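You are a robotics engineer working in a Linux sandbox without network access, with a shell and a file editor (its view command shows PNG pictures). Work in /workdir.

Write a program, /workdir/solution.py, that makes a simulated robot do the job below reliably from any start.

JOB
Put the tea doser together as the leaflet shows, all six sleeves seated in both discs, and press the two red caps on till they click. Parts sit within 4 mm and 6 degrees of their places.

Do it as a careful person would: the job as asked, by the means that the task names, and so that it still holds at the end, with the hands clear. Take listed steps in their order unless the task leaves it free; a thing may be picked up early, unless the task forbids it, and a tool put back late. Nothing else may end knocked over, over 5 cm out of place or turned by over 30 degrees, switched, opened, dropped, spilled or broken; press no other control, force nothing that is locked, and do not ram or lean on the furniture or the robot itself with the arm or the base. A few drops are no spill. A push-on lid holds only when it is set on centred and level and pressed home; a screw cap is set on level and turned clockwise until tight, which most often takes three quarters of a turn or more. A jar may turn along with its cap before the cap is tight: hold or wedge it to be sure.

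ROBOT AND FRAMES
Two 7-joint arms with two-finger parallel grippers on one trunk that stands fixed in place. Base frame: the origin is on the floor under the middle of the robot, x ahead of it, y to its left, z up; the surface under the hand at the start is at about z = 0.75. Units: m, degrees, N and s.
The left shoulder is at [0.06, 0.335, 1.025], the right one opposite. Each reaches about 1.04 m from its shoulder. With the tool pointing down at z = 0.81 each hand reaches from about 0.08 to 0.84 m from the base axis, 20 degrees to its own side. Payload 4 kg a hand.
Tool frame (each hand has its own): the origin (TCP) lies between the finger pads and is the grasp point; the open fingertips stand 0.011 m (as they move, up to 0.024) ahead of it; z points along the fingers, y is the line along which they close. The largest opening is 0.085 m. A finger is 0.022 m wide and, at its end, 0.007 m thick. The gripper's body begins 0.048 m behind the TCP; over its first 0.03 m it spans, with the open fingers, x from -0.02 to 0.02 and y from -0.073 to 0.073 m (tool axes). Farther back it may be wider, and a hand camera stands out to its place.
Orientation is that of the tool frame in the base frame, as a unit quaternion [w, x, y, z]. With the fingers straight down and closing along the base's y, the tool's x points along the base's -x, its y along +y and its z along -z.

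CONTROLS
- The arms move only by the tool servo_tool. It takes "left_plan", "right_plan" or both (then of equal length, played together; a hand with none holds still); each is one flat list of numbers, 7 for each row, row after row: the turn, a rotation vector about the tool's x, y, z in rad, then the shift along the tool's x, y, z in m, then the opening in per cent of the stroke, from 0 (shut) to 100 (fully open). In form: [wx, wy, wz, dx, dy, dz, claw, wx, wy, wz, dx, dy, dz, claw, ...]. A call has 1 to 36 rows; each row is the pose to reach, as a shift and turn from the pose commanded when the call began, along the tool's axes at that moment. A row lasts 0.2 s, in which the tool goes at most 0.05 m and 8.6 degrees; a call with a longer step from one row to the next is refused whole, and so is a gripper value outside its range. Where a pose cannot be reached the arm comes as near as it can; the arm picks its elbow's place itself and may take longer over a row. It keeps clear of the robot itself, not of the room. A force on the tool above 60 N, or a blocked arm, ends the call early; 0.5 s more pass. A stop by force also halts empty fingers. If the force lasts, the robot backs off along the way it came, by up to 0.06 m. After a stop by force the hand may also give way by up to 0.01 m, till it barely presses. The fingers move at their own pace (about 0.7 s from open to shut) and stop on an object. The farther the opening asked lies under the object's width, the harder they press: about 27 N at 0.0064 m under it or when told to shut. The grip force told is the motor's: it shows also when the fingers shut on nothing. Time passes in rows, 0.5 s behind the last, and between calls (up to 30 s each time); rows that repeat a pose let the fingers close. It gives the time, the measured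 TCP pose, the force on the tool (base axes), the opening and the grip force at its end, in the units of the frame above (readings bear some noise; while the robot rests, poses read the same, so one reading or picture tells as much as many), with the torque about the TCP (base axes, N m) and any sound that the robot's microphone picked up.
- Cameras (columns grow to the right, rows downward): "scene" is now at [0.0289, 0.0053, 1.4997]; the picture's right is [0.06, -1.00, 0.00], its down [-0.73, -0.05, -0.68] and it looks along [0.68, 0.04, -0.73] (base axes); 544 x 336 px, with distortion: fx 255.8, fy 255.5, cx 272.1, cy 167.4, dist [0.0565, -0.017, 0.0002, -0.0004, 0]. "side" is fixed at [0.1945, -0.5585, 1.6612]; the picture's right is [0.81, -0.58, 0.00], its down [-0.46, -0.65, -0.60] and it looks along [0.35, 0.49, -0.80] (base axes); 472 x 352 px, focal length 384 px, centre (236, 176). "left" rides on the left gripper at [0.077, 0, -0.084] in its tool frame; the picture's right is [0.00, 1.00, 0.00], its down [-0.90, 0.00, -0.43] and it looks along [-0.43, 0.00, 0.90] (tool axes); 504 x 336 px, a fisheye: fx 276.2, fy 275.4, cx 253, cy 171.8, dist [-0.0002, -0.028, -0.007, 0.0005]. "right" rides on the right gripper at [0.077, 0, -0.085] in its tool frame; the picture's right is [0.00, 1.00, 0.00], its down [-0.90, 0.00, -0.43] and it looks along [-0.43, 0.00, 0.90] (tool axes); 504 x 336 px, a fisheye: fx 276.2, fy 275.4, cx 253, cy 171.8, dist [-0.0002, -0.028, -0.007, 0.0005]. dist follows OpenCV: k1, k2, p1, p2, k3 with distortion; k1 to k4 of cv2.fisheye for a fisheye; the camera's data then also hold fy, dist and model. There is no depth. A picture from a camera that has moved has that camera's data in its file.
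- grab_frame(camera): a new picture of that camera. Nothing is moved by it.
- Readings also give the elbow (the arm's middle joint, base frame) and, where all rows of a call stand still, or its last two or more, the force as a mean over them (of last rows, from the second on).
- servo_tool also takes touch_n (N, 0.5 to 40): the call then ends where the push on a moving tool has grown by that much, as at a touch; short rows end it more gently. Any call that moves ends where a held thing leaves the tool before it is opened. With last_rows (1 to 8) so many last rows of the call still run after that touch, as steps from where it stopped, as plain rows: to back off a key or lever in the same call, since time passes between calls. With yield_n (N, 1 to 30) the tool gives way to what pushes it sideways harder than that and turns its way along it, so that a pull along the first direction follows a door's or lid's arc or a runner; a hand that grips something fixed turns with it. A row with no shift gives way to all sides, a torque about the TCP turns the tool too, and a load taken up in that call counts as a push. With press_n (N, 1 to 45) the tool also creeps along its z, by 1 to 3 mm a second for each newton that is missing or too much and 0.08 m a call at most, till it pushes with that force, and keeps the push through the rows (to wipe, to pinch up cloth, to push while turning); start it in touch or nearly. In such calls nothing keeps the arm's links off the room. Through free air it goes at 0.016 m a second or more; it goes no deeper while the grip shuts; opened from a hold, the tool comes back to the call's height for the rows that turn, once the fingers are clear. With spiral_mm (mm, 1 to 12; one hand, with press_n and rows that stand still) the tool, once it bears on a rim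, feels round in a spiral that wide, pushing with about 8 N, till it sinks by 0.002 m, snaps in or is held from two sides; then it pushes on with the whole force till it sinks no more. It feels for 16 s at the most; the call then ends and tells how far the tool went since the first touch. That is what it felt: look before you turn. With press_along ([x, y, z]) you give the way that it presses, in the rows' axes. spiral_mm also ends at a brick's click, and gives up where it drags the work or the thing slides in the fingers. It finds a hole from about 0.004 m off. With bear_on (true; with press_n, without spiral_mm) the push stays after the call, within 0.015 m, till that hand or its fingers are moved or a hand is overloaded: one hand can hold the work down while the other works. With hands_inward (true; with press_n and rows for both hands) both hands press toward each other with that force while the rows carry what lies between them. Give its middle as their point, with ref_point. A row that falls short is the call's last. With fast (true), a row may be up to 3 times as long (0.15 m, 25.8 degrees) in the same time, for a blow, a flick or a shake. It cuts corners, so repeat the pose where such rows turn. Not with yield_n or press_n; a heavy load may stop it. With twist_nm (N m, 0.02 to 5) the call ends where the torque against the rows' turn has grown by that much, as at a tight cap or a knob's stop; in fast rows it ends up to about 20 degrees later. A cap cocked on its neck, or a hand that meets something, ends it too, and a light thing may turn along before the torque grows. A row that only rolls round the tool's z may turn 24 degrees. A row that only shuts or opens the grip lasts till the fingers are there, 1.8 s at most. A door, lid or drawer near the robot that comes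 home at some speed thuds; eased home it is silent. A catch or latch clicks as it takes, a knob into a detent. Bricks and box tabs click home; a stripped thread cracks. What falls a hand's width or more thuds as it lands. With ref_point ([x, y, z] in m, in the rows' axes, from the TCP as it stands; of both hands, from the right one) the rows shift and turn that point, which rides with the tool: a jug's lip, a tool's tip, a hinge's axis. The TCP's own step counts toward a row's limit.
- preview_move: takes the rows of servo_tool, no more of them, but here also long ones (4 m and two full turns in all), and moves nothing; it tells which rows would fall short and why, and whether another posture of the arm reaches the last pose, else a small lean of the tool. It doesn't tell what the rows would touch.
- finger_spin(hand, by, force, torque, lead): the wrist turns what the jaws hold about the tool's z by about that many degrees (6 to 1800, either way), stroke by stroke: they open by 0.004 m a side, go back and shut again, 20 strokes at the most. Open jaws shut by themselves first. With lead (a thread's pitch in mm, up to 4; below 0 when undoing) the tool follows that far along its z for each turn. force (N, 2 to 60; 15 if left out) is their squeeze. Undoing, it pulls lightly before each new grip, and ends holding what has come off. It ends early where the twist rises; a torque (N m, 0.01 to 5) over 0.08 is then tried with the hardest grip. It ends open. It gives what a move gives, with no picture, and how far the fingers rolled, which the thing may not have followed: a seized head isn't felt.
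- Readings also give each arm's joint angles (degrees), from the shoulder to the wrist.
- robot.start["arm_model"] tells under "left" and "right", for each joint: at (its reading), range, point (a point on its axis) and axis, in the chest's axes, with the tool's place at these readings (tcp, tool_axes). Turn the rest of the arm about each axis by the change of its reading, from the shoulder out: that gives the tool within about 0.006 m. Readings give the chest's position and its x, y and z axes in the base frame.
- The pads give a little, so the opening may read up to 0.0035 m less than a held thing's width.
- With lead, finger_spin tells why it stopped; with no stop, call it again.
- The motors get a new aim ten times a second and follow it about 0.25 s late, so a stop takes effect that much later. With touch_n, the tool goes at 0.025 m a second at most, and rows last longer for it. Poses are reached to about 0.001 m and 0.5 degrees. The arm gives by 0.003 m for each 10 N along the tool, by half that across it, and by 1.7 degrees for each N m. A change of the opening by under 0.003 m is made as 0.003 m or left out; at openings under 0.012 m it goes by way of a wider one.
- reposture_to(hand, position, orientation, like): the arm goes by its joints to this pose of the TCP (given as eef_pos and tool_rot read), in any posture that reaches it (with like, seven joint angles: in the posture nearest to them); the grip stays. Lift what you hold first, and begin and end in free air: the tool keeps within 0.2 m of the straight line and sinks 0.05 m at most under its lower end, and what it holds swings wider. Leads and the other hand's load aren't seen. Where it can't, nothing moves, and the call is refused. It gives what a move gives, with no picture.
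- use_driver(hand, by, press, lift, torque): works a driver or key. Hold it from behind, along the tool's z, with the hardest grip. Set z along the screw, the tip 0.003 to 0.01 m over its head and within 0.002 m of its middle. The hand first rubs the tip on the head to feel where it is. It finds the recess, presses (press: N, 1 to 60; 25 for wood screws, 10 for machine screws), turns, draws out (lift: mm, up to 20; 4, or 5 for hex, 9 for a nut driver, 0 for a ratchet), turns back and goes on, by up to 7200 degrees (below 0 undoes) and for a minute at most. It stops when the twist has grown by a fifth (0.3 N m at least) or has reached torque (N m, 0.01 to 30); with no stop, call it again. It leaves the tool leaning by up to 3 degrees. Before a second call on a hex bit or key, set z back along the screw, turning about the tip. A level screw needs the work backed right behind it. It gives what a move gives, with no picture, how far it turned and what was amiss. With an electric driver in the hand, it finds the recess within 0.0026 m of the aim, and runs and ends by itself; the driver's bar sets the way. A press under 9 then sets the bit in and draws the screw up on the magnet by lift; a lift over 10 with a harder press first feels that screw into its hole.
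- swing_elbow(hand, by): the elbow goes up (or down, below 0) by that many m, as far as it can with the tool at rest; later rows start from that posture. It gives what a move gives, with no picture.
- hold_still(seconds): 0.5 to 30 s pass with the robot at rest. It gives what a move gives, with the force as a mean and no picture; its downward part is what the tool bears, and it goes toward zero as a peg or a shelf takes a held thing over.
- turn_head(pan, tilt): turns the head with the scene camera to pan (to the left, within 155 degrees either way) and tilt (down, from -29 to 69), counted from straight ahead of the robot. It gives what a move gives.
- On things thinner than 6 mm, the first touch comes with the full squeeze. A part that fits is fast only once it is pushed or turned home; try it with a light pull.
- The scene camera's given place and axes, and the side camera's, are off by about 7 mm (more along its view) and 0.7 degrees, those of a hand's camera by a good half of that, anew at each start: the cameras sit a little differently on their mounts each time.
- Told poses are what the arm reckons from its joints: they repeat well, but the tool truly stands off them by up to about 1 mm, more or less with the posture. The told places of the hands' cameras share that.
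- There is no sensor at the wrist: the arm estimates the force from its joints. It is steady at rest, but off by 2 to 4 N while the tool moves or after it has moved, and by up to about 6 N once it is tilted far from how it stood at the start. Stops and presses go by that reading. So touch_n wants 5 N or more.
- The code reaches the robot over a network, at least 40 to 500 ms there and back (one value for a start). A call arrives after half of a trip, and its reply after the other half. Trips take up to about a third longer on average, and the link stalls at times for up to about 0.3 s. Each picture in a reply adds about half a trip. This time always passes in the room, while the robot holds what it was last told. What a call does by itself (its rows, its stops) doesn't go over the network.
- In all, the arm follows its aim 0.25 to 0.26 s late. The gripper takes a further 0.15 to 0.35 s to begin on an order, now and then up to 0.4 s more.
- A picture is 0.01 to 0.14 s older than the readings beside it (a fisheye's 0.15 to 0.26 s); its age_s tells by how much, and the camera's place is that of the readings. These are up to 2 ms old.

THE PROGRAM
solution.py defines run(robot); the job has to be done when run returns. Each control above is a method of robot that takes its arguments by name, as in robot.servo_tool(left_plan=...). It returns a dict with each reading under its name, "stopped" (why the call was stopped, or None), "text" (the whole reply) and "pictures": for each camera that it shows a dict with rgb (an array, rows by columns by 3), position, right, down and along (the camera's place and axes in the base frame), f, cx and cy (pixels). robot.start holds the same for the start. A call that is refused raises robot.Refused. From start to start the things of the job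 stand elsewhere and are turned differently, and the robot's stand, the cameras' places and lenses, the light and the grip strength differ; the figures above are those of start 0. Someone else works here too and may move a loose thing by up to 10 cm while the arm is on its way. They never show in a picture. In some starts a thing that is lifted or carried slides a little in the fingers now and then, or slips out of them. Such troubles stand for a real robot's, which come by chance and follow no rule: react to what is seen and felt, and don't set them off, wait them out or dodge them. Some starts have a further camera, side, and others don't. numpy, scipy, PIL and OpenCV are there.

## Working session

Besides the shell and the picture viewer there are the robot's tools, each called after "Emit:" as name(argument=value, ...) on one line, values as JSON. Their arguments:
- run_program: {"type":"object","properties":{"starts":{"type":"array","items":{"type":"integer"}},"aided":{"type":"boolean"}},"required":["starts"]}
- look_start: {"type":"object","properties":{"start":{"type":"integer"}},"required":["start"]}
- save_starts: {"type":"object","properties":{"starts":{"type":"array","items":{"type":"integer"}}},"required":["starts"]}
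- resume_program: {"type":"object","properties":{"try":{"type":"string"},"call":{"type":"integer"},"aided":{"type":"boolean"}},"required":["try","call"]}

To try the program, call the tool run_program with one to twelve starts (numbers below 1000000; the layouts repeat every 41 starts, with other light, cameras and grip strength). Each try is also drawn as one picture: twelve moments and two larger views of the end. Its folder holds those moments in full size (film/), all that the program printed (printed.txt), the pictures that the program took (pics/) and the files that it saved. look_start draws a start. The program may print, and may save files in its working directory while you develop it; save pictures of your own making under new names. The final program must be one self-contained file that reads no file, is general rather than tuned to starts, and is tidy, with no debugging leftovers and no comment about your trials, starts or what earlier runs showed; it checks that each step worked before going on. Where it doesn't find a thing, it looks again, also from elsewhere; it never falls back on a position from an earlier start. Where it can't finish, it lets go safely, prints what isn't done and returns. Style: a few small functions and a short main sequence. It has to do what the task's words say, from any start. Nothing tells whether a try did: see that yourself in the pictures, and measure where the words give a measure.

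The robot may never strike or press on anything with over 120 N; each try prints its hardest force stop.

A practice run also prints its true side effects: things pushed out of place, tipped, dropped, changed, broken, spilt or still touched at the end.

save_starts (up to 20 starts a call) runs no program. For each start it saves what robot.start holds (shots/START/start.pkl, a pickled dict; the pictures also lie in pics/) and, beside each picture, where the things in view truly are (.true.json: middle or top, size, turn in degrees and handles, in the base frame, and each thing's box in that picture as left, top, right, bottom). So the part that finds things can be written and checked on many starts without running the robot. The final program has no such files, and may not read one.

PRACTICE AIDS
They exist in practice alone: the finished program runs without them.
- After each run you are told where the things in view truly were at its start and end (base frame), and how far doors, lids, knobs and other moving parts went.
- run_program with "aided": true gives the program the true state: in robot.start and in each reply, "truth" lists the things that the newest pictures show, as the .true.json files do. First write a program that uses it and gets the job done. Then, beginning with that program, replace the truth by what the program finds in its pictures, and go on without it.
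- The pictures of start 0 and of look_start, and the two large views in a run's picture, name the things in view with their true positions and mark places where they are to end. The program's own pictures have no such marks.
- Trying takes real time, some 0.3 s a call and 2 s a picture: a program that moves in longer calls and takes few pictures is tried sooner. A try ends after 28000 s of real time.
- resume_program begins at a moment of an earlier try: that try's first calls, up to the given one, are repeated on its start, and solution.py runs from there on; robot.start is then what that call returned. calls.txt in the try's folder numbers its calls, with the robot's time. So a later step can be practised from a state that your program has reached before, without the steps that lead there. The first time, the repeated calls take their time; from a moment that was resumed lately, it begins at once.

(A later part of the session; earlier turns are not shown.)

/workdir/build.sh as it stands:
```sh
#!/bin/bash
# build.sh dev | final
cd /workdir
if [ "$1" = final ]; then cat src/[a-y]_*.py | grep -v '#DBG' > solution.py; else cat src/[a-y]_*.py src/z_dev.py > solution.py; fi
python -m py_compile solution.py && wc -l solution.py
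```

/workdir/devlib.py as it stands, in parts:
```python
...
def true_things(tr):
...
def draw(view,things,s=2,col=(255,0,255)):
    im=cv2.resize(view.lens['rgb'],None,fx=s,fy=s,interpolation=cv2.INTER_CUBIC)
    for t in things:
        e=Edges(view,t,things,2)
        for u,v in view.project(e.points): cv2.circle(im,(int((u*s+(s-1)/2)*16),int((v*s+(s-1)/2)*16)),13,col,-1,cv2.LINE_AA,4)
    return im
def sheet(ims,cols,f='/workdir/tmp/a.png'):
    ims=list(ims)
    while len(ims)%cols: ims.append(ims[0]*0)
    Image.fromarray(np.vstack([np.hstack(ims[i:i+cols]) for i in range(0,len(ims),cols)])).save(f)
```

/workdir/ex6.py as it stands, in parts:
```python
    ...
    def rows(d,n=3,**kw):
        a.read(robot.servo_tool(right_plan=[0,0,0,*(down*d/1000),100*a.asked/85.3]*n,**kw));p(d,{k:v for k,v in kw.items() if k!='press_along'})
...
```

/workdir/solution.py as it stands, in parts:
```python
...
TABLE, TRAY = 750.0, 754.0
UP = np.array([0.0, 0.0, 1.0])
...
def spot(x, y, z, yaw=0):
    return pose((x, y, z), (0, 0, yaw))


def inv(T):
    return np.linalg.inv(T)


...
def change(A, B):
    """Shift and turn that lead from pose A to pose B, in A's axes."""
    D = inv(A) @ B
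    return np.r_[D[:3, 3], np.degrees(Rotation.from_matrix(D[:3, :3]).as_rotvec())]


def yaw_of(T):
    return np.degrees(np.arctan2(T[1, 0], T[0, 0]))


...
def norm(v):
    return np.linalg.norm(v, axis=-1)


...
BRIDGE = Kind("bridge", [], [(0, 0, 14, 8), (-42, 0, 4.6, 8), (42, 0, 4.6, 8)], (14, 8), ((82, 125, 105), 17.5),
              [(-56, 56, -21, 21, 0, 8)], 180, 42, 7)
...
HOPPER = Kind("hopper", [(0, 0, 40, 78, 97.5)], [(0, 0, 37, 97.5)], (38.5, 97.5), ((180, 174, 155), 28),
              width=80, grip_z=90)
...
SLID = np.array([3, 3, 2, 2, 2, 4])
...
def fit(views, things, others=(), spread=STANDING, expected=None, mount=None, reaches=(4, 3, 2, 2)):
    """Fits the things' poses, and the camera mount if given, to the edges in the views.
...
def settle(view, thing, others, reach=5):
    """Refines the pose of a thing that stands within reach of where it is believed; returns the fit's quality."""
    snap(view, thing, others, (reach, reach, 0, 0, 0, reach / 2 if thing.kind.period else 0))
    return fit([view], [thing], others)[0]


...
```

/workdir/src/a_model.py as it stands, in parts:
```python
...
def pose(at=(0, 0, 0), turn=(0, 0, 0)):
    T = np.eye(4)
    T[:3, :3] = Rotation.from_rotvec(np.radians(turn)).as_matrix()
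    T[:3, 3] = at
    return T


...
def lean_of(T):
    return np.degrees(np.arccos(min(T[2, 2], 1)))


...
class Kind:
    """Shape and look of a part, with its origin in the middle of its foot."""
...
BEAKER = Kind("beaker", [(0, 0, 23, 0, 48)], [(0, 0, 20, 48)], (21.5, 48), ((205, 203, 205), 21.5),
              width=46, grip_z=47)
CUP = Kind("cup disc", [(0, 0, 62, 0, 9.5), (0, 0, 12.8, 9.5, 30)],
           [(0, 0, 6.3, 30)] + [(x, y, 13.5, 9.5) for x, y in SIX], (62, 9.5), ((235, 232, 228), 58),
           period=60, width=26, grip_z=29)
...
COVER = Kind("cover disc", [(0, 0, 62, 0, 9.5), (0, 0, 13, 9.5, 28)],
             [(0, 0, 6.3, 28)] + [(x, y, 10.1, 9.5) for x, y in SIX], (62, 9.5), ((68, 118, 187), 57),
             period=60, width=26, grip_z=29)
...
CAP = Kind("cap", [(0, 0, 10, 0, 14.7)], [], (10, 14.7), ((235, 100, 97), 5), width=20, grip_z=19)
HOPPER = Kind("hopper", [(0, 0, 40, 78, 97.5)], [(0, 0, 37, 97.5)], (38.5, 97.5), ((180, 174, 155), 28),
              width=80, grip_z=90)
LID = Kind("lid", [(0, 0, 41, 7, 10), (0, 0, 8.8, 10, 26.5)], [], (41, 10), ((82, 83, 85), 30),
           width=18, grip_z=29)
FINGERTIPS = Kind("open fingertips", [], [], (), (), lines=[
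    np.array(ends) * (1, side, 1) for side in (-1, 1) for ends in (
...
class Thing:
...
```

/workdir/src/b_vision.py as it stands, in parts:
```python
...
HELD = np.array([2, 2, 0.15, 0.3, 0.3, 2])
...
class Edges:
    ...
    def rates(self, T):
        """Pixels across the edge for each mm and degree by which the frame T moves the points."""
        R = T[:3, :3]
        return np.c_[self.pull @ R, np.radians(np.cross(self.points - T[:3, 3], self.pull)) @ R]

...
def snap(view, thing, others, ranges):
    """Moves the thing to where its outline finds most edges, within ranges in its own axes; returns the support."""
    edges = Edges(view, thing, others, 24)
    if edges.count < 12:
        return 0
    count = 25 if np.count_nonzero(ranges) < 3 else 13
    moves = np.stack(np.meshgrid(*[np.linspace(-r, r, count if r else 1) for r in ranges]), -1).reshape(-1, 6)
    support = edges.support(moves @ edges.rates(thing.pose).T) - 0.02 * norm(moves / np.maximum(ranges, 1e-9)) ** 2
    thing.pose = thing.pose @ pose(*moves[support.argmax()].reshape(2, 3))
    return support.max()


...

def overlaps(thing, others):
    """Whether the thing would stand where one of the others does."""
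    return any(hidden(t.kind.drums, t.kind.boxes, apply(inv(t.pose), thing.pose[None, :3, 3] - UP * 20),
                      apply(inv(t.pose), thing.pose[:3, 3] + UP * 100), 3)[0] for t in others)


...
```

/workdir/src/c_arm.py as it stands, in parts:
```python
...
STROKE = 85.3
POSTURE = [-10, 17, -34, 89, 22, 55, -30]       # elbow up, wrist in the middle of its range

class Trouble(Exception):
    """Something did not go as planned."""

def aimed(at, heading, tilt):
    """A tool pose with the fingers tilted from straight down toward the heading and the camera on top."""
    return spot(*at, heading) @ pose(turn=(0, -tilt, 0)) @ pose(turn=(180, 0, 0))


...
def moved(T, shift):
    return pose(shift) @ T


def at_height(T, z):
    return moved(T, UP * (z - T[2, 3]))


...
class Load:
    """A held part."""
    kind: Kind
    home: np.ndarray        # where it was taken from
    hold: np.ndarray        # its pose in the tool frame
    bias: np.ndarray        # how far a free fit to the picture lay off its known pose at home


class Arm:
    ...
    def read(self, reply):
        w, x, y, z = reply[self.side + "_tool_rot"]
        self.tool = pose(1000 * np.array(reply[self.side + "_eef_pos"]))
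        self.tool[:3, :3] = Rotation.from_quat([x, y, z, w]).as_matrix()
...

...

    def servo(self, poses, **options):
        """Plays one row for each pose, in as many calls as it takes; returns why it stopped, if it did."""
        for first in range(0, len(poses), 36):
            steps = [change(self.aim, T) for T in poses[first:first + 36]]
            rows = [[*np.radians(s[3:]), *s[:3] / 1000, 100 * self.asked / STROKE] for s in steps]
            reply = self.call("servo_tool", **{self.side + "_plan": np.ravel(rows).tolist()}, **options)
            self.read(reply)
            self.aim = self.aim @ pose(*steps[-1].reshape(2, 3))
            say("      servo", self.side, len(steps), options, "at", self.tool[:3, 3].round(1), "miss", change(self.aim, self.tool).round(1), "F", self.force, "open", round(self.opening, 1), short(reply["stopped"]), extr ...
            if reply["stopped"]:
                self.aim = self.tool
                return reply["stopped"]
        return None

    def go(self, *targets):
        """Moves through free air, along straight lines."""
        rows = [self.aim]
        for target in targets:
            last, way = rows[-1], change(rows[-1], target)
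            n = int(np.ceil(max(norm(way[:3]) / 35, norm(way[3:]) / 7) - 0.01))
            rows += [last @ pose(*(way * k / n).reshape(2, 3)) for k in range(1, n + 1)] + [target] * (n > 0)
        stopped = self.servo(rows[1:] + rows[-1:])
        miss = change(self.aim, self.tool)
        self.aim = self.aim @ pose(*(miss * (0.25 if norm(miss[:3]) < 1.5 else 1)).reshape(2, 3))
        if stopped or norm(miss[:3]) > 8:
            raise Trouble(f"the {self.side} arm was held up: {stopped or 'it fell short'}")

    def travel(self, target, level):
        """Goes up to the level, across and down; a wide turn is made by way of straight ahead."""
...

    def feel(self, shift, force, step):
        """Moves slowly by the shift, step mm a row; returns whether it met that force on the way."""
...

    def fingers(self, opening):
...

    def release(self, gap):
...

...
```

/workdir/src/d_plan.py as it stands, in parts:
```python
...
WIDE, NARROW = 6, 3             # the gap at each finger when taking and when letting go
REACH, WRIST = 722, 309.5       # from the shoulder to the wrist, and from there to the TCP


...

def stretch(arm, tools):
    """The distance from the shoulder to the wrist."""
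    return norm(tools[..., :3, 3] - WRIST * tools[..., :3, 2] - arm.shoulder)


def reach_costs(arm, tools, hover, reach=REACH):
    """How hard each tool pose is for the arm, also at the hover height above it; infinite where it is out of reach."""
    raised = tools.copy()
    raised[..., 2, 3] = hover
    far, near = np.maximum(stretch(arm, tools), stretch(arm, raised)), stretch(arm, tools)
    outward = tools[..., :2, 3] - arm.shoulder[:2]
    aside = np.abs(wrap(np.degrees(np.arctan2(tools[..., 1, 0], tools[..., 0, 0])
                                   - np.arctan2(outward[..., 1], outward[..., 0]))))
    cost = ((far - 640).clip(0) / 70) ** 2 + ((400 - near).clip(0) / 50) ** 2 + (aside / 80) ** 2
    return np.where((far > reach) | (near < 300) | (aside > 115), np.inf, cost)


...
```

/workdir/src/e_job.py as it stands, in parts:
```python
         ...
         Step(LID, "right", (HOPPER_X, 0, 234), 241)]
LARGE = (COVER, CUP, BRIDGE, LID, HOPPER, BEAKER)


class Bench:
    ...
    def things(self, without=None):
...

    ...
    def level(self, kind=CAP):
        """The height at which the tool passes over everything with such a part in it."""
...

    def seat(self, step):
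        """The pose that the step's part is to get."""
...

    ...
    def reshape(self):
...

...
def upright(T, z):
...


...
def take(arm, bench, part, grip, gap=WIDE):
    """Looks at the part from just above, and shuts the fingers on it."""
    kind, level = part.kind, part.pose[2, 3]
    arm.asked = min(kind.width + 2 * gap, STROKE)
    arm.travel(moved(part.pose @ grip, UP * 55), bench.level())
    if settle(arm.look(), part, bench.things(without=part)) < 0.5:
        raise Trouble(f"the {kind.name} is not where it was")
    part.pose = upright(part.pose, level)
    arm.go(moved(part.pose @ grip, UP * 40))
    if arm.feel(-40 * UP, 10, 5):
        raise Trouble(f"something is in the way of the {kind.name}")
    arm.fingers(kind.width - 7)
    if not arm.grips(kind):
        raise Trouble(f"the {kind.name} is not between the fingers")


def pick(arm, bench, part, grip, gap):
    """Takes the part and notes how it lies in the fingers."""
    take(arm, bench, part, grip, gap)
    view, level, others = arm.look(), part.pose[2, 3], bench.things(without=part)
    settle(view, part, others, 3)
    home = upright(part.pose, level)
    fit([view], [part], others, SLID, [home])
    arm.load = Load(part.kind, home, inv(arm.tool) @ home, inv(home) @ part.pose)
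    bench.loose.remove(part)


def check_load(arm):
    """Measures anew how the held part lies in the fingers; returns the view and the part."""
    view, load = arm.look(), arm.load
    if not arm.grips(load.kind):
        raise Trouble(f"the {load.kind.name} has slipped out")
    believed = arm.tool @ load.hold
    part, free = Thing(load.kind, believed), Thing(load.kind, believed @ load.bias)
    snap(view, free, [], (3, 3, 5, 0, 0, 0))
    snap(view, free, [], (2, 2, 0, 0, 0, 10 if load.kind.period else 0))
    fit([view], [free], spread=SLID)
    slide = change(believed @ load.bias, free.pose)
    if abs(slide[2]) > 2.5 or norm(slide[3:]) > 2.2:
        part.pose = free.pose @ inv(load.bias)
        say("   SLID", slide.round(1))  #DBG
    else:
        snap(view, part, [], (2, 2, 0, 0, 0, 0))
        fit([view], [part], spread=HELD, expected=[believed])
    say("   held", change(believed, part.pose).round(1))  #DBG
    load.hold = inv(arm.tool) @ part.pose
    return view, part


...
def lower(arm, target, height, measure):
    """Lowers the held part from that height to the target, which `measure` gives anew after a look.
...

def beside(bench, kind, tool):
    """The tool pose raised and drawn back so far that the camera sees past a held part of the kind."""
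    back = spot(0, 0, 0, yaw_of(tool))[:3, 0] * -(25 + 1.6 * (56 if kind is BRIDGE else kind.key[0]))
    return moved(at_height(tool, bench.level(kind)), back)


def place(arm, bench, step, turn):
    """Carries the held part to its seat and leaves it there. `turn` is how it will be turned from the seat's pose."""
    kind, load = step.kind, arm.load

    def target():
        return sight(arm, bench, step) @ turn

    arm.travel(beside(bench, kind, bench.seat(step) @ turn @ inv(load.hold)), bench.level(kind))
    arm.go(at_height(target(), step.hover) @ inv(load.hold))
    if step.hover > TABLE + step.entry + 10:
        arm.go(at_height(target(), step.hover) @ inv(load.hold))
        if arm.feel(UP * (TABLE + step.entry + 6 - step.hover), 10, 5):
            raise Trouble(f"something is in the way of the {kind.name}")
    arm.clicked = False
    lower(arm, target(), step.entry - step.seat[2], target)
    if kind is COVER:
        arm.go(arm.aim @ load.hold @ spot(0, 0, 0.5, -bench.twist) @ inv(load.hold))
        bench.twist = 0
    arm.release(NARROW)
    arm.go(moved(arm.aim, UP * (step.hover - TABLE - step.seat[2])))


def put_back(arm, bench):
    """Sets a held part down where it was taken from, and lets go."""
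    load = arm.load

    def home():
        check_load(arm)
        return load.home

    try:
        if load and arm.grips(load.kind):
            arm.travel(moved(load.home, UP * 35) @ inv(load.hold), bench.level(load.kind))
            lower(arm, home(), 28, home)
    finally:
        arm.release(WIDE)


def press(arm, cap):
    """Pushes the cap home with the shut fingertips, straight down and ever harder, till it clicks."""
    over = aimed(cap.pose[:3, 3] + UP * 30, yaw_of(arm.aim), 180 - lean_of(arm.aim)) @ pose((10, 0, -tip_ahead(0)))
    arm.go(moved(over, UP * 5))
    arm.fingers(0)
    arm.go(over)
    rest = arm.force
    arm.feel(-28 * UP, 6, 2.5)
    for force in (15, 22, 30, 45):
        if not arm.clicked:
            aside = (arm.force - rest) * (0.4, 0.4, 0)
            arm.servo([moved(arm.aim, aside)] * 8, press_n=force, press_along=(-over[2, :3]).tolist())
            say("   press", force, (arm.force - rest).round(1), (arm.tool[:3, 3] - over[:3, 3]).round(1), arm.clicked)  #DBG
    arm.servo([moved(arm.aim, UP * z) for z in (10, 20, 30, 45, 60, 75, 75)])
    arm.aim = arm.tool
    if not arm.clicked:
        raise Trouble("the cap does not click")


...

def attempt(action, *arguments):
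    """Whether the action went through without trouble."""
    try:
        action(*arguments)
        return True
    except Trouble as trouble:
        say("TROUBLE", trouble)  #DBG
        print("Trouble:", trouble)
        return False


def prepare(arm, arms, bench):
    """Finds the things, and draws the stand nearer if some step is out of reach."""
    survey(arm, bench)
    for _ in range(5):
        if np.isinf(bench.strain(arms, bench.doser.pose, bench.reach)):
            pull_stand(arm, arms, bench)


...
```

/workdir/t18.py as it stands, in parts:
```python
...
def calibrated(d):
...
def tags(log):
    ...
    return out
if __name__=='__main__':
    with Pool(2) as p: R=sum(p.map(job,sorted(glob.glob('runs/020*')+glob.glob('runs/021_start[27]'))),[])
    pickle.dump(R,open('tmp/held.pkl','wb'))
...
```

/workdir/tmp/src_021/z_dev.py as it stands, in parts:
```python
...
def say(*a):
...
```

```bash
cd /workdir && python - <<'EOF'
p='src/e_job.py';s=open(p).read()
a=s.index('def put_back(');b=s.index('def press(')
s=s[:a]+'''def carry_home(arm, bench):
    load = arm.load

    def home():
        check_load(arm)
        return load.home

    arm.travel(moved(load.home, UP * 35) @ inv(load.hold), bench.level(load.kind))
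    lower(arm, home(), 28, home)


def put_back(arm, bench):
    """Sets a held part down where it was taken from, or else on what lies below, and lets go."""
    if arm.load:
        kind = arm.load.kind
        if arm.grips(kind) and not attempt(carry_home, arm, bench) and arm.grips(kind):
            arm.feel(UP * (TABLE - arm.aim[2, 3]), 7, 5)
        arm.release(WIDE)


'''+s[b:]
a=s.index('def attempt(');b=s.index('def prepare(')
att=s[a:b];s=s[:a]+s[b:]
a=s.index('def beside(');b=s.index('def place(')
s=s[:a]+s[b:]
s=s.replace('''    arm.travel(beside(bench, kind, bench.seat(step) @ turn @ inv(load.hold)), bench.level(kind))
''','''    stage = at_height(bench.seat(step) @ turn @ inv(load.hold), bench.level(kind))
    back = spot(0, 0, 0, yaw_of(stage))[:3, 0] * -(25 + 1.6 * (56 if kind is BRIDGE else kind.key[0]))
    arm.travel(moved(stage, back), bench.level(kind))
''')
s=s.replace('''    if not arm.grips(kind):
        raise Trouble(f"the {kind.name} is not between the fingers")''','''    if not arm.grips(kind):
        arm.fingers(kind.width + 2 * gap)
        raise Trouble(f"the {kind.name} is not between the fingers")''')
open(p,'w').write(s)

p='src/c_arm.py';s=open(p).read()
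s=s.replace('def aimed(',att+'def aimed(',1)
s=s.replace('''POSTURE = [''','''REACH, WRIST = 722, 309.5       # from the shoulder to the wrist, and from there to the TCP
POSTURE = [''')
s=s.replace('''    def servo(self''','''    def stretch(self, tools):
        """The distance from the shoulder to the wrist."""
        return norm(tools[..., :3, 3] - WRIST * tools[..., :3, 2] - self.shoulder)

    def within_reach(self, tool):
        """The tool pose, drawn toward the shoulder if the arm is too short for it."""
        while self.stretch(tool) > REACH + 6:
            tool = moved(tool, (self.shoulder - tool[:3, 3]) * (0.002, 0.002, 0))
        return tool

    def servo(self''')
s=s.replace('stopped = self.servo(rows[1:] + rows[-1:])','stopped = self.servo([self.within_reach(row) for row in rows[1:] + rows[-1:]])')
open(p,'w').write(s)

p='src/d_plan.py';s=open(p).read()
a=s.index('def stretch(');b=s.index('def reach_costs(')
s=s[:a]+s[b:]
s=s.replace('stretch(arm, ','arm.stretch(').replace('REACH, WRIST = 722, 309.5       # from the shoulder to the wrist, and from there to the TCP\n','')
open(p,'w').write(s)
EOF
./build.sh dev; python -m pyflakes solution.py 2>/dev/null | head
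cat > t22.py <<'EOF'
from t18 import *
L,P,log=calibrated('runs/021_start2')
print([l for l in log.split('\n') if 'pic' in l][-8:])
import devlib
for ref,i in [(None,142)]:
    g=[k for k in P if k<i][-1]
    h,v,tr=P[g];TT=true_things(tr);t=[x for x in TT if x.kind is HOPPER][0];t.pose=upright(t.pose,TRAY);settle(v,t,TT,3);home=upright(t.pose,TRAY);fit([v],[t],TT,SLID,[home])
    class A:
        load=Load(HOPPER,home,inv(v.tool)@home,inv(home)@t.pose);tool=P[i][1].tool
        def look(s): return P[i][1]
        def grips(s,k): return True
    h0=A.load.hold;check_load(A());print(g,change(h0,A.load.hold), A.load.bias[:3,3])
EOF
python t22.py
```

```text
1050 solution.py
['      [pic 131 ]', '      [pic 136 ]', '      [pic 140 ]', '      [pic 142 ]', '      [pic 147 ]', '      [pic 148 ]', '      [pic 150 ]', '      [pic 152 ]']
140 [ 0.14  0.05 -3.92  0.74  0.11  0.  ] [ 0.12 -0.27  0.93]
```

```bash
cd /workdir && cat >> t22.py <<'EOF'
sheet([draw(P[140][1],[Thing(HOPPER,home)],2),draw(P[142][1],[Thing(HOPPER,A.tool@A.load.hold)],2)],1)
EOF
python t22.py
```

```text
['      [pic 131 ]', '      [pic 136 ]', '      [pic 140 ]', '      [pic 142 ]', '      [pic 147 ]', '      [pic 148 ]', '      [pic 150 ]', '      [pic 152 ]']
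140 [ 0.14  0.05 -3.92  0.74  0.11  0.  ] [ 0.12 -0.27  0.93]
```

View /workdir/tmp/a.png

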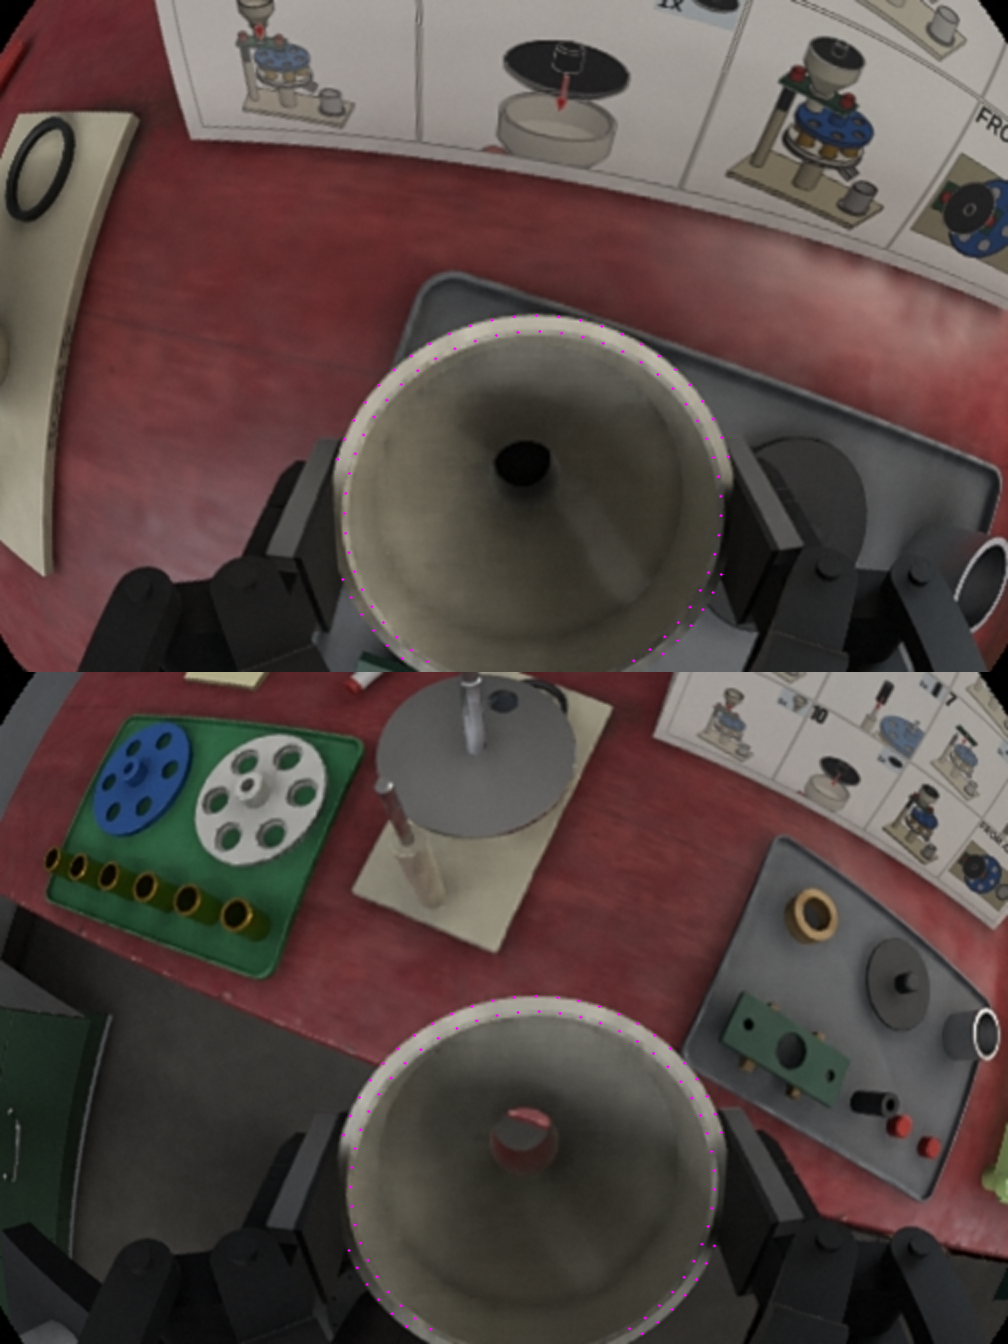

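```bash
cd /workdir && cat > t23.py <<'EOF'
from t18 import *
data=[]
for d in sorted(glob.glob('runs/020*'))+['runs/021_start2']:
    L,P,log=calibrated(d);seq=[];on=False
    T=tags(log) if '020' in d else [(140,'gripped'),(142,'held')]
    for i,tag in T:
        h,v,tr=P[i]
        if tag=='gripped':
            TT=true_things(tr);t=min(TT,key=lambda t:norm(t.pose[:2,3]-v.tool[:2,3]));on=t.kind is HOPPER
            if on: t.pose=upright(t.pose,TRAY);settle(v,t,TT,3);home=upright(t.pose,TRAY);seq=[(v,home)];hold=inv(v.tool)@home;data.append(seq)
        elif tag=='held' and on: seq.append((v,v.tool@hold))
for r0,r1,z1 in [(10.3,10.3,30),(10,10,30),(10,10,36),(10,10,24),(9.5,9.5,30),(10,None,0)]:
    K=replace(HOPPER,drums=[],rims=[(0,0,40,97.5),(0,0,37,97.5),(0,0,r0,0)]+([(0,0,r1,z1)] if r1 else []));out=[];B=[]
    for seq in data:
        v,home=seq[0];t=Thing(K,home);q=fit([v],[t],[],SLID,[home])[0];bias=inv(home)@t.pose;B.append([q,*change(home,t.pose)])
        for v,b in seq[1:]:
            f=Thing(K,b@bias);snap(v,f,[],(3,3,5,0,0,0));q=fit([v],[f],spread=SLID)[0];out.append([q,*change(b@bias,f.pose)])
    out=np.array(out);print(r0,r1,z1,'bias',np.mean(B,0)[:6],'\n   diff mean',out[:-1].mean(0)[:6],'sd',out[:-1].std(0)[:6],'slid',out[-1][:6])
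EOF
python t23.py
```

```text
10.3 10.3 30 bias [ 0.66  0.1  -0.39  1.01 -0.2  -0.06] 
   diff mean [ 0.63  0.01  0.19 -0.02  0.11 -0.02] sd [0.05 0.23 0.6  0.23 0.39 0.15] slid [ 0.47  1.16 -1.39 -4.06 -0.18 -0.54]
10 10 30 bias [ 0.7   0.11 -0.4   1.02 -0.22 -0.07] 
   diff mean [ 0.62  0.01  0.11 -0.05  0.06 -0.01] sd [0.05 0.14 0.26 0.21 0.18 0.1 ] slid [ 0.47  0.99 -0.99 -4.04  0.08 -0.44]
10 10 36 bias [ 0.68  0.06 -0.12  1.04 -0.05 -0.04] 
   diff mean [ 0.67 -0.04  0.07  0.04  0.06  0.02] sd [0.06 0.22 0.45 0.18 0.29 0.15] slid [ 0.45  1.11 -1.26 -4.   -0.08 -0.52]
10 10 24 bias [ 0.67  0.17 -0.65  0.98 -0.38 -0.11] 
   diff mean [ 0.61 -0.02  0.07 -0.05  0.03  0.01] sd [0.05 0.15 0.39 0.22 0.26 0.1 ] slid [ 0.48  1.44 -0.67 -3.94  0.27 -0.73]
9.5 9.5 30 bias [ 0.66  0.24 -0.46  1.01 -0.26 -0.15] 
   diff mean [ 0.58 -0.11  0.2  -0.02  0.12  0.07] sd [0.04 0.41 0.54 0.21 0.35 0.27] slid [ 0.49  0.82 -0.4  -3.89  0.46 -0.35]
10 None 0 bias [ 0.73  0.14 -0.29  1.05 -0.15 -0.08] 
   diff mean [ 0.69 -0.06  0.04 -0.06  0.03  0.02] sd [0.05 0.18 0.38 0.19 0.26 0.12] slid [ 0.54  1.19 -1.07 -4.07  0.02 -0.57]
```

```bash
cd /workdir && cat > t24.py <<'EOF'
from t18 import *
L,P,log=calibrated('runs/021_start2')
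for i in (140,142):
    v=P[i][1];print(v.tool[:3,3],180-lean_of(v.tool),yaw_of(v.tool),v.tool[2,:3],v.opening,[t for t in P[i][2] if t['name']=='hopper'])
K=replace(HOPPER,drums=[],rims=[(0,0,40,97.5),(0,0,37,97.5),(0,0,10,0),(0,0,10,30)])
h,v,tr=P[140];TT=true_things(tr);t=[x for x in TT if x.kind is HOPPER][0];t.pose=upright(t.pose,TRAY);settle(v,t,TT,3);home=upright(t.pose,TRAY);t=Thing(K,home);fit([v],[t],[],SLID,[home]);hold=inv(v.tool)@t.pose
a=draw(v,[t],3)[500:,400:1150]
v=P[142][1];f=Thing(K,v.tool@hold);snap(v,f,[],(3,3,5,0,0,0));fit([v],[f],spread=SLID);print(f.pose[:3,3],lean_of(f.pose))
sheet([a,draw(v,[f],3)[500:,400:1150]],2)
EOF
python t24.py; sed -n 196,206p runs/021_start2/log.txt | cut -c1-200
```

```text
[ 771.3 -219.6  845.1] 30.033039818830332 9.837078577728795 [ 0.5  -0.   -0.87] 78.39999999999999 [{'name': 'hopper', 'centre': [0.771, -0.22, 0.803], 'size': [0.08, 0.08, 0.098], 'yaw': -92.0, 'tilt': 0, 'foot_top_z': [0.754, 0.852]}]
[ 559.8  -40.4 1040.5] 30.15288466474945 19.884223767820266 [ 0.5  -0.   -0.86] 78.39999999999999 [{'name': 'hopper', 'centre': [0.56, -0.04, 0.995], 'size': [0.08, 0.08, 0.098], 'yaw': -81.0, 'tilt': 2, 'foot_top_z': [0.944, 1.046]}]
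[558.97 -41.46 946.34] 0.4777327675555221
      servo right 3 {} at [ 770.9 -220.1  885.2] miss [ 0.1  0.  -0.3 -0.1  0.   0.2] F [-0.5  1.  -0.7] open 85.1  t=314.6  
      servo right 9 {'touch_n': 10} at [ 771.3 -219.6  844.7] miss [ 0.2 -0.4  0.4 -0.1  0.   0.2] F [0.6 2.7 0. ] open 85.1  t=316.9  
      servo right 4 {} at [ 771.3 -219.6  845.1] miss [ 0.4 -0.4  0.1  0.   0.   0.1] F [ 0.8  2.6 -0.1] open 78.4  t=318.7  
      [pic 140 ]
   gripped 0.78 [-0.3  0.5  0.6  0.   0.   0. ] point [-0.3 -0.1  0.4]
      servo right 20 {} at [ 559.8  -40.4 1040.5] miss [-0.   0.3 -0.6  0.1  0.2  0.1] F [ 0.   1.9 -0.6] open 78.4  t=323.5  
      [pic 142 ]
      TRUTH hopper (0.56, -0.04, 0.995) -81.0 2 [0.944, 1.046]
      TRUTH retaining cap (0.63, -0.418, 0.762) -99.0 0 [0.754, 0.771]
      servo right 19 {} at [ 771.5 -219.4  880. ] miss [ 0.2 -0.2  0.2 -0.   0.2 -0. ] F [ 0.9  0.8 -0.8] open 78.4  t=328.1  
      servo right 14 {'touch_n': 7} at [ 771.9 -218.8  868. ] miss [ 14.6  -0.7 -23.8   0.1   0.4  -0.1] F [-0.7  1.7 -0.8] open 78.4 TOUCH t=330.3 ["stopped in row 8 (right hand): the force on the to
```

View /workdir/tmp/a.png

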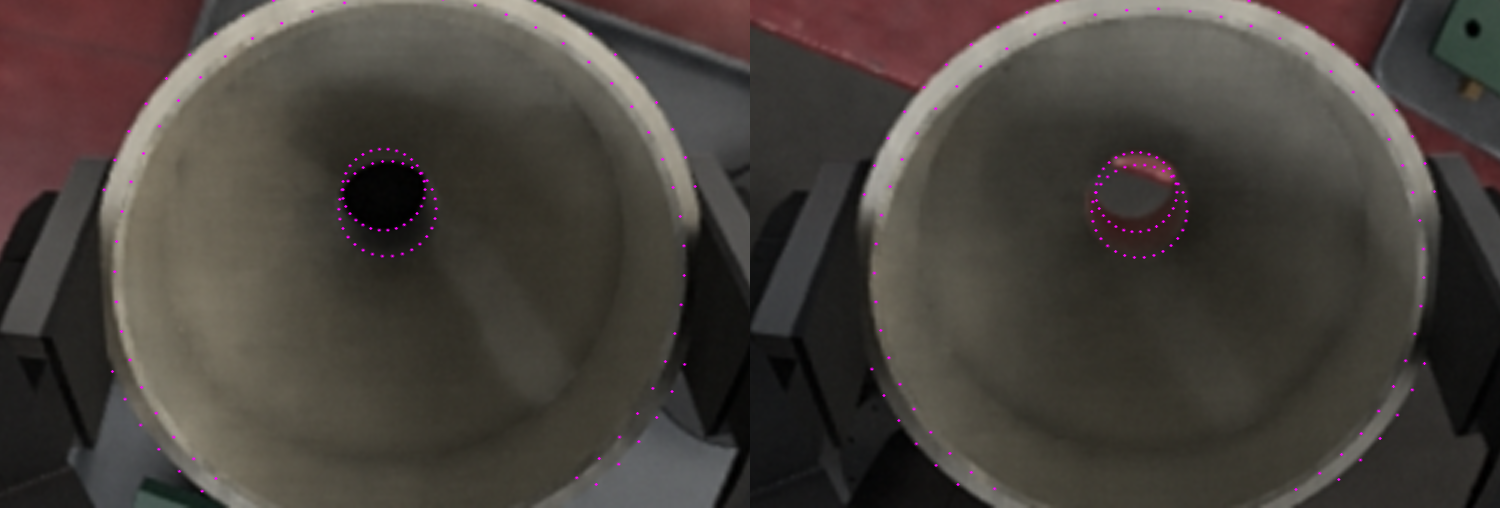

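```bash
cd /workdir && python - <<'EOF'
p='src/b_vision.py';s=open(p).read()
s=s.replace('''    support = edges.support(moves @ edges.rates(thing.pose).T) - 0.02 * norm(moves / np.maximum(ranges, 1e-9)) ** 2
    thing.pose = thing.pose @ pose(*moves[support.argmax()].reshape(2, 3))''','''    pivot = pose(UP * thing.kind.grip_z)
    support = edges.support(moves @ edges.rates(thing.pose @ pivot).T) - 0.02 * norm(moves / np.maximum(ranges, 1e-9)) ** 2
    thing.pose = thing.pose @ pivot @ pose(*moves[support.argmax()].reshape(2, 3)) @ inv(pivot)''')
s=s.replace('''def overlaps(''','''def free_fit(view, kind, near):
    """The pose of a held part that may have slid or turned any way in the fingers."""
    part = Thing(HOPPER_INSIDE if kind is HOPPER else kind, near)
    for ranges in ((3, 3, 5, 0, 0, 0), (0, 0, 0, 5, 5, 0) if kind is HOPPER else (2, 2, 0, 0, 0, kind.period and 10)):
        snap(view, part, [], ranges)
        fit([view], [part], spread=SLID, reaches=(3, 2))
    return part.pose


def overlaps(''')
open(p,'w').write(s)
p='src/a_model.py';s=open(p).read()
s=s.replace('''LID = Kind(''','''HOPPER_INSIDE = replace(HOPPER, drums=[], rims=[(0, 0, 40, 97.5), (0, 0, 37, 97.5), (0, 0, 10, 30), (0, 0, 10, 0)])
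LID = Kind(''')
open(p,'w').write(s)
p='src/e_job.py';s=open(p).read()
s=s.replace('''    view, level, others = arm.look(), part.pose[2, 3], bench.things(without=part)
    settle(view, part, others, 3)
    home = upright(part.pose, level)
    fit([view], [part], others, SLID, [home])
    arm.load = Load(part.kind, home, inv(arm.tool) @ home, inv(home) @ part.pose)
''','''    view, level = arm.look(), part.pose[2, 3]
    settle(view, part, bench.things(without=part), 3)
    home = upright(part.pose, level)
    arm.load = Load(part.kind, home, inv(arm.tool) @ home, inv(home) @ free_fit(view, part.kind, home))
''')
a=s.index('    part, free = Thing(load.kind, believed)');b=s.index('    say("   held"')
s=s[:a]+'''    part = Thing(load.kind, free_fit(view, load.kind, believed @ load.bias) @ inv(load.bias))
    slide = change(believed, part.pose)
    say("   SLID", slide.round(1)) if not (abs(slide[2]) < 2.5 and norm(slide[3:]) < 2.2) else 0  #DBG
    if abs(slide[2]) < 2.5 and norm(slide[3:]) < 2.2 and load.kind is not HOPPER:
        part.pose = believed
        snap(view, part, [], (2, 2, 0, 0, 0, 0))
        fit([view], [part], spread=HELD, expected=[believed])
'''+s[b:]
open(p,'w').write(s)
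EOF
cat > t25.py <<'EOF'
from t18 import *
def job(d):
    L,P,log=calibrated(d);out=[]
    for i,tag in tags(log) if '021' not in d else [(140,'gripped'),(142,'held')]:
        h,v,tr=P[i]
        if tag=='gripped':
            TT=true_things(tr);t=min(TT,key=lambda t:norm(t.pose[:2,3]-v.tool[:2,3]));z=TRAY+12*(t.kind is BRIDGE)
            t.pose=upright(t.pose,z);settle(v,t,TT,3);home=upright(t.pose,z)
            class A:
                load=Load(t.kind,home,inv(v.tool)@home,inv(home)@free_fit(v,t.kind,home))
                def look(s): return v
                def grips(s,k): return True
            h0=A.load.hold
        if tag=='held':
            A.tool=v.tool;check_load(A());out.append((d,i,t.kind.name,change(h0,A.load.hold)))
    return out
if __name__=='__main__':
    with Pool(2) as p: R=sum(p.map(job,sorted(glob.glob('runs/020*')+glob.glob('runs/021_start2'))),[])
    for k in sorted({r[2] for r in R}):
        A=np.array([r[3] for r in R if r[2]==k and '021' not in r[0]])
        print(k,len(A),'mean',A.mean(0),'sd',A.std(0))
    for r in R:
        if abs(r[3][2])>1.5 or norm(np.array(r[3][3:]))>1.5: print(r[0],r[1],r[2],np.array(r[3]))
EOF
python t25.py
```

```text
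beaker 26 mean [ 0.02  0.03 -0.06 -0.05 -0.03 -0.  ] sd [0.1  0.11 0.06 0.12 0.1  0.  ]
bridge 16 mean [ 0.13  0.06 -0.04 -0.   -0.   -0.05] sd [0.09 0.11 0.02 0.01 0.04 0.16]
cap 36 mean [-0.04 -0.03 -0.16  0.01  0.03  0.  ] sd [0.14 0.17 0.61 0.07 0.13 0.  ]
cover disc 16 mean [ 0.02  0.1  -0.08 -0.19  0.04  0.16] sd [0.09 0.16 0.04 0.1  0.06 0.36]
cup disc 16 mean [ 0.05 -0.01 -0.08 -0.14  0.08  0.02] sd [0.05 0.04 0.06 0.12 0.06 0.07]
hopper 24 mean [ 0.03  0.09 -0.14  0.04 -0.06  0.  ] sd [0.2  0.83 0.29 0.54 0.17 0.  ]
lid 16 mean [ 0.   -0.06 -0.04 -0.05 -0.02  0.  ] sd [0.18 0.1  0.02 0.04 0.02 0.  ]
sleeve 147 mean [-0.03  0.    0.48 -0.15  0.08 -0.  ] sd [0.31 0.54 1.55 0.74 0.38 0.01]
spacer 23 mean [ 0.01 -0.27 -0.27 -0.15  0.07  0.  ] sd [0.24 0.35 0.84 0.22 0.19 0.  ]
runs/020_start0 158 sleeve [ 0.26  0.64  2.91 -0.59 -0.8   0.02]
runs/020_start0 160 sleeve [ 0.31  0.82  2.92 -0.69 -0.72  0.02]
runs/020_start0 163 sleeve [ 0.56  1.03  2.92 -0.67 -0.73  0.02]
runs/020_start1 88 sleeve [-0.16  1.01  2.53  0.06 -0.05  0.  ]
runs/020_start3 90 sleeve [ 0.48  0.85  5.35 -0.06 -0.34  0.02]
runs/020_start3 92 sleeve [ 0.43  0.79  2.68 -0.33 -0.22  0.02]
runs/020_start3 95 sleeve [ 0.25  0.92  2.67 -0.32 -0.19  0.02]
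runs/020_start3 128 sleeve [-0.06  0.47  3.22 -0.86 -0.26  0.01]
runs/020_start3 130 sleeve [-0.09  0.36  3.22 -1.02 -0.22  0.01]
runs/020_start3 133 sleeve [-0.07  0.41  3.23 -1.02 -0.23  0.01]
runs/020_start3 137 sleeve [ 0.12  0.45  3.23 -1.13 -0.25  0.01]
runs/020_start4 72 sleeve [ 0.86  0.58  3.11 -0.43  0.19  0.01]
runs/020_start4 105 sleeve [-0.63 -0.73  2.44 -2.58  1.38 -0.03]
runs/020_start4 107 sleeve [-0.95 -0.92  2.46 -2.67  1.39 -0.03]
runs/020_start4 110 sleeve [-0.57 -1.26  2.48 -2.72  1.37 -0.03]
runs/020_start4 124 sleeve [-0.29 -0.51  4.41 -2.2   1.12 -0.01]
runs/020_start4 126 sleeve [-0.45 -0.44  4.4  -2.2   1.23 -0.01]
runs/020_start4 129 sleeve [-0.81 -0.24  1.54 -1.83  1.65 -0.05]
runs/020_start4 153 sleeve [ 0.33  1.73  2.57  2.41  0.9  -0.05]
runs/020_start4 155 sleeve [ 0.48  1.56  5.13  2.32  1.01 -0.04]
runs/020_start4 158 sleeve [ 0.66  0.12  5.07  2.27  0.95 -0.04]
runs/020_start4 172 sleeve [-0.73  0.91  3.04  1.32 -0.15  0.02]
runs/020_start4 174 sleeve [-0.57  0.86  3.05  1.35 -0.25  0.02]
runs/020_start4 177 sleeve [-0.77  0.98  3.05  1.42 -0.25  0.02]
runs/020_start6 80 sleeve [-0.38  1.03 -3.85 -0.59  0.94  0.01]
runs/020_start6 82 sleeve [-0.49  1.01 -3.85 -0.7   0.92  0.01]
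runs/020_start6 85 sleeve [-0.74  1.23 -3.84 -0.72  0.98  0.01]
runs/020_start6 212 spacer [-0.78 -1.26 -2.98 -0.77  0.73  0.  ]
runs/020_start6 214 spacer [-0.48 -1.04 -2.98 -0.7   0.64  0.  ]
runs/020_start6 266 cap [-0.36 -0.6  -2.66  0.29  0.55  0.  ]
runs/020_start6 268 cap [-0.38 -0.51 -2.66  0.29  0.56  0.  ]
runs/020_start6 294 hopper [ 0.62 -2.21 -0.3  -1.46 -0.42  0.01]
runs/020_start7 73 sleeve [-0.29  1.54 -3.88  1.88  0.21 -0.  ]
runs/020_start7 76 sleeve [ 0.36  2.08 -3.85  1.82  0.21 -0.  ]
runs/020_start7 109 sleeve [-0.7  -0.09  3.97 -0.22  0.67 -0.  ]
runs/020_start7 111 sleeve [-0.56 -0.13  3.97 -0.24  0.63 -0.  ]
runs/020_start7 130 sleeve [-0.51 -1.69 -0.03 -2.33  0.42 -0.01]
runs/020_start7 133 sleeve [-0.23 -1.62 -0.03 -2.32  0.41 -0.01]
runs/020_start8 148 sleeve [-0.12  0.68  2.84 -0.38  0.35 -0.01]
runs/021_start2 142 hopper [-0.7   2.26 -3.7   2.13  0.6   0.02]
```

```bash
cd /workdir && python - <<'EOF'
p='src/b_vision.py';s=open(p).read()
a=s.index('def free_fit(');b=s.index('def overlaps(')
s=s[:a]+'''def held_pose(view, kind, believed):
    """The pose of a held part. It is taken to have sunk or tipped in the fingers only if that fits clearly better."""
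    firm, free = (Thing(HOPPER_INSIDE if kind is HOPPER else kind, believed) for _ in range(2))
    snap(view, firm, [], (2, 2, 0, 0, 0, kind.period and 10))
    quality = fit([view], [firm], spread=HELD)[0]
    for ranges in ((3, 3, 6, 0, 0, 0), (0, 0, 0, 5, 5, kind.period and 10)):
        snap(view, free, [], ranges)
        gain = fit([view], [free], spread=SLID)[0] - quality
    say("   gain", round(quality, 2), round(gain, 2), change(believed, free.pose).round(1))  #DBG
    return free.pose if gain > (0.15 if kind in LARGE else 0.3) else firm.pose


'''+s[b:]
open(p,'w').write(s)
p='src/a_model.py';s=open(p).read()
s=s.replace('[(0, 0, 40, 78, 97.5)], [(0, 0, 37, 97.5)]','[(0, 0, 40.3, 78, 97.5)], [(0, 0, 37.3, 97.5)]').replace('rims=[(0, 0, 40, 97.5), (0, 0, 37, 97.5), (0, 0, 10, 30), (0, 0, 10, 0)]','rims=[(0, 0, 40.3, 97.5), (0, 0, 37.3, 97.5), (0, 0, 10, 30), (0, 0, 10, 0)]')
s=s.replace('[(0, 0, 41, 7, 10), (0, 0, 8.8, 10, 26.5)], [], (41, 10)','[(0, 0, 40.6, 7, 10), (0, 0, 8.8, 10, 26.5)], [], (40.6, 10)')
s=s.replace('FINGERTIPS = Kind(','LARGE = (COVER, CUP, BRIDGE, LID, HOPPER, BEAKER)\nFINGERTIPS = Kind(')
open(p,'w').write(s)
p='src/e_job.py';s=open(p).read()
s=s.replace('LARGE = (COVER, CUP, BRIDGE, LID, HOPPER, BEAKER)\n','')
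s=s.replace(', inv(home) @ free_fit(view, part.kind, home))',')').replace('''    view, level = arm.look(), part.pose[2, 3]
    settle(view, part,''','''    level = part.pose[2, 3]
    settle(arm.look(), part,''')
a=s.index('    believed = arm.tool @ load.hold');b=s.index('    load.hold = inv(arm.tool) @ part.pose')
s=s[:a]+'''    part = Thing(load.kind, held_pose(view, load.kind, arm.tool @ load.hold))
    say("   held", change(arm.tool @ load.hold, part.pose).round(1))  #DBG
'''+s[b:]
open(p,'w').write(s)
p='src/c_arm.py';s=open(p).read()
s=s.replace('''    bias: np.ndarray        # how far a free fit to the picture lay off its known pose at home
''','')
open(p,'w').write(s)
EOF
sed -i 's/,inv(home)@free_fit(v,t.kind,home))/)/' t25.py
python - <<'EOF'
s=open('/workdir/t25.py').read()
s=s.replace("A.tool=v.tool;check_load(A());out.append((d,i,t.kind.name,change(h0,A.load.hold)))","G=[];devlib.say=lambda *a:G.append(a);A.tool=v.tool;check_load(A());out.append((d,i,t.kind.name,np.r_[change(h0,A.load.hold)],G[0][1:3]))")
s=s.replace("'sd',A.std(0))","'sd',A.std(0),'q,gain',np.mean([r[4] for r in R if r[2]==k],0),np.max([r[4] for r in R if r[2]==k and '021' not in r[0]],0)[1])").replace("np.array(r[3]))\n","np.array(r[3]),r[4])\n")
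open('/workdir/t25.py','w').write(s)
EOF
python t25.py
```

```text
beaker 26 mean [ 0.03 -0.01 -0.16 -0.07 -0.04 -0.  ] sd [0.15 0.1  0.39 0.11 0.18 0.  ] q,gain [0.82 0.03] 0.16
bridge 16 mean [ 0.13  0.06 -0.04 -0.   -0.   -0.05] sd [0.1  0.11 0.02 0.01 0.04 0.16] q,gain [0.77 0.02] 0.09
cap 36 mean [-0.08 -0.06 -0.18 -0.14  0.06  0.  ] sd [0.22 0.22 0.69 0.55 0.25 0.  ] q,gain [0.83 0.03] 0.32
cover disc 16 mean [ 0.02  0.1  -0.08 -0.19  0.03  0.17] sd [0.09 0.16 0.04 0.1  0.06 0.37] q,gain [ 0.81 -0.  ] 0.04
cup disc 16 mean [ 0.05 -0.01 -0.08 -0.14  0.08  0.02] sd [0.05 0.04 0.06 0.12 0.06 0.07] q,gain [0.75 0.01] 0.07
hopper 24 mean [-0.   -0.14  0.2  -0.12 -0.01 -0.  ] sd [0.12 0.17 0.54 0.12 0.08 0.  ] q,gain [0.59 0.03] 0.18
lid 16 mean [-0.07 -0.01 -0.01  0.03  0.01  0.  ] sd [0.05 0.05 0.03 0.04 0.04 0.  ] q,gain [0.72 0.01] 0.08
sleeve 147 mean [ 0.02 -0.06  0.01 -0.06  0.    0.  ] sd [0.24 0.36 0.01 0.13 0.1  0.  ] q,gain [0.67 0.05] 0.22
spacer 23 mean [ 0.01 -0.2  -0.01 -0.08  0.01  0.  ] sd [0.18 0.22 0.01 0.11 0.04 0.  ] q,gain [0.66 0.04] 0.27
runs/020_start4 304 hopper [ 0.05 -0.21  1.63 -0.15 -0.05 -0.  ] (np.float64(0.48), np.float64(0.18))
runs/020_start4 306 hopper [ 0.1  -0.3   1.62 -0.19 -0.06 -0.  ] (np.float64(0.54), np.float64(-0.01))
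runs/020_start4 309 hopper [ 0.08 -0.24  1.62 -0.17 -0.05 -0.  ] (np.float64(0.6), np.float64(0.01))
runs/020_start6 35 beaker [ 0.43 -0.12 -1.53  0.03 -0.55 -0.  ] (np.float64(0.67), np.float64(0.16))
runs/020_start6 244 cap [-0.29 -0.8  -3.03 -2.41  1.09  0.01] (np.float64(0.59), np.float64(0.32))
runs/020_start6 246 cap [-0.3  -0.68 -3.03 -2.42  1.08  0.01] (np.float64(0.95), np.float64(0.0))
runs/021_start2 142 hopper [-0.71  2.29 -3.41  2.19  0.62  0.01] (np.float64(0.31), np.float64(0.27))
```

```bash
cd /workdir && sed -i 's/gain > (0.15 if kind in LARGE else 0.3)/gain > (0.18 if kind in LARGE else 0.38)/' src/b_vision.py && ./build.sh dev && sed -n '/^def seat_costs/,$p' src/e_job.py | head -5
```

```text
1051 solution.py
def seat_costs(arm, bench, step):
    kind, seat = step.kind, bench.seat(step)
    return (room_costs(kind, seat, [bench.doser], NARROW)
            + reach_costs(arm, seat @ grips(kind), step.hover + kind.grip_z + 10))
```

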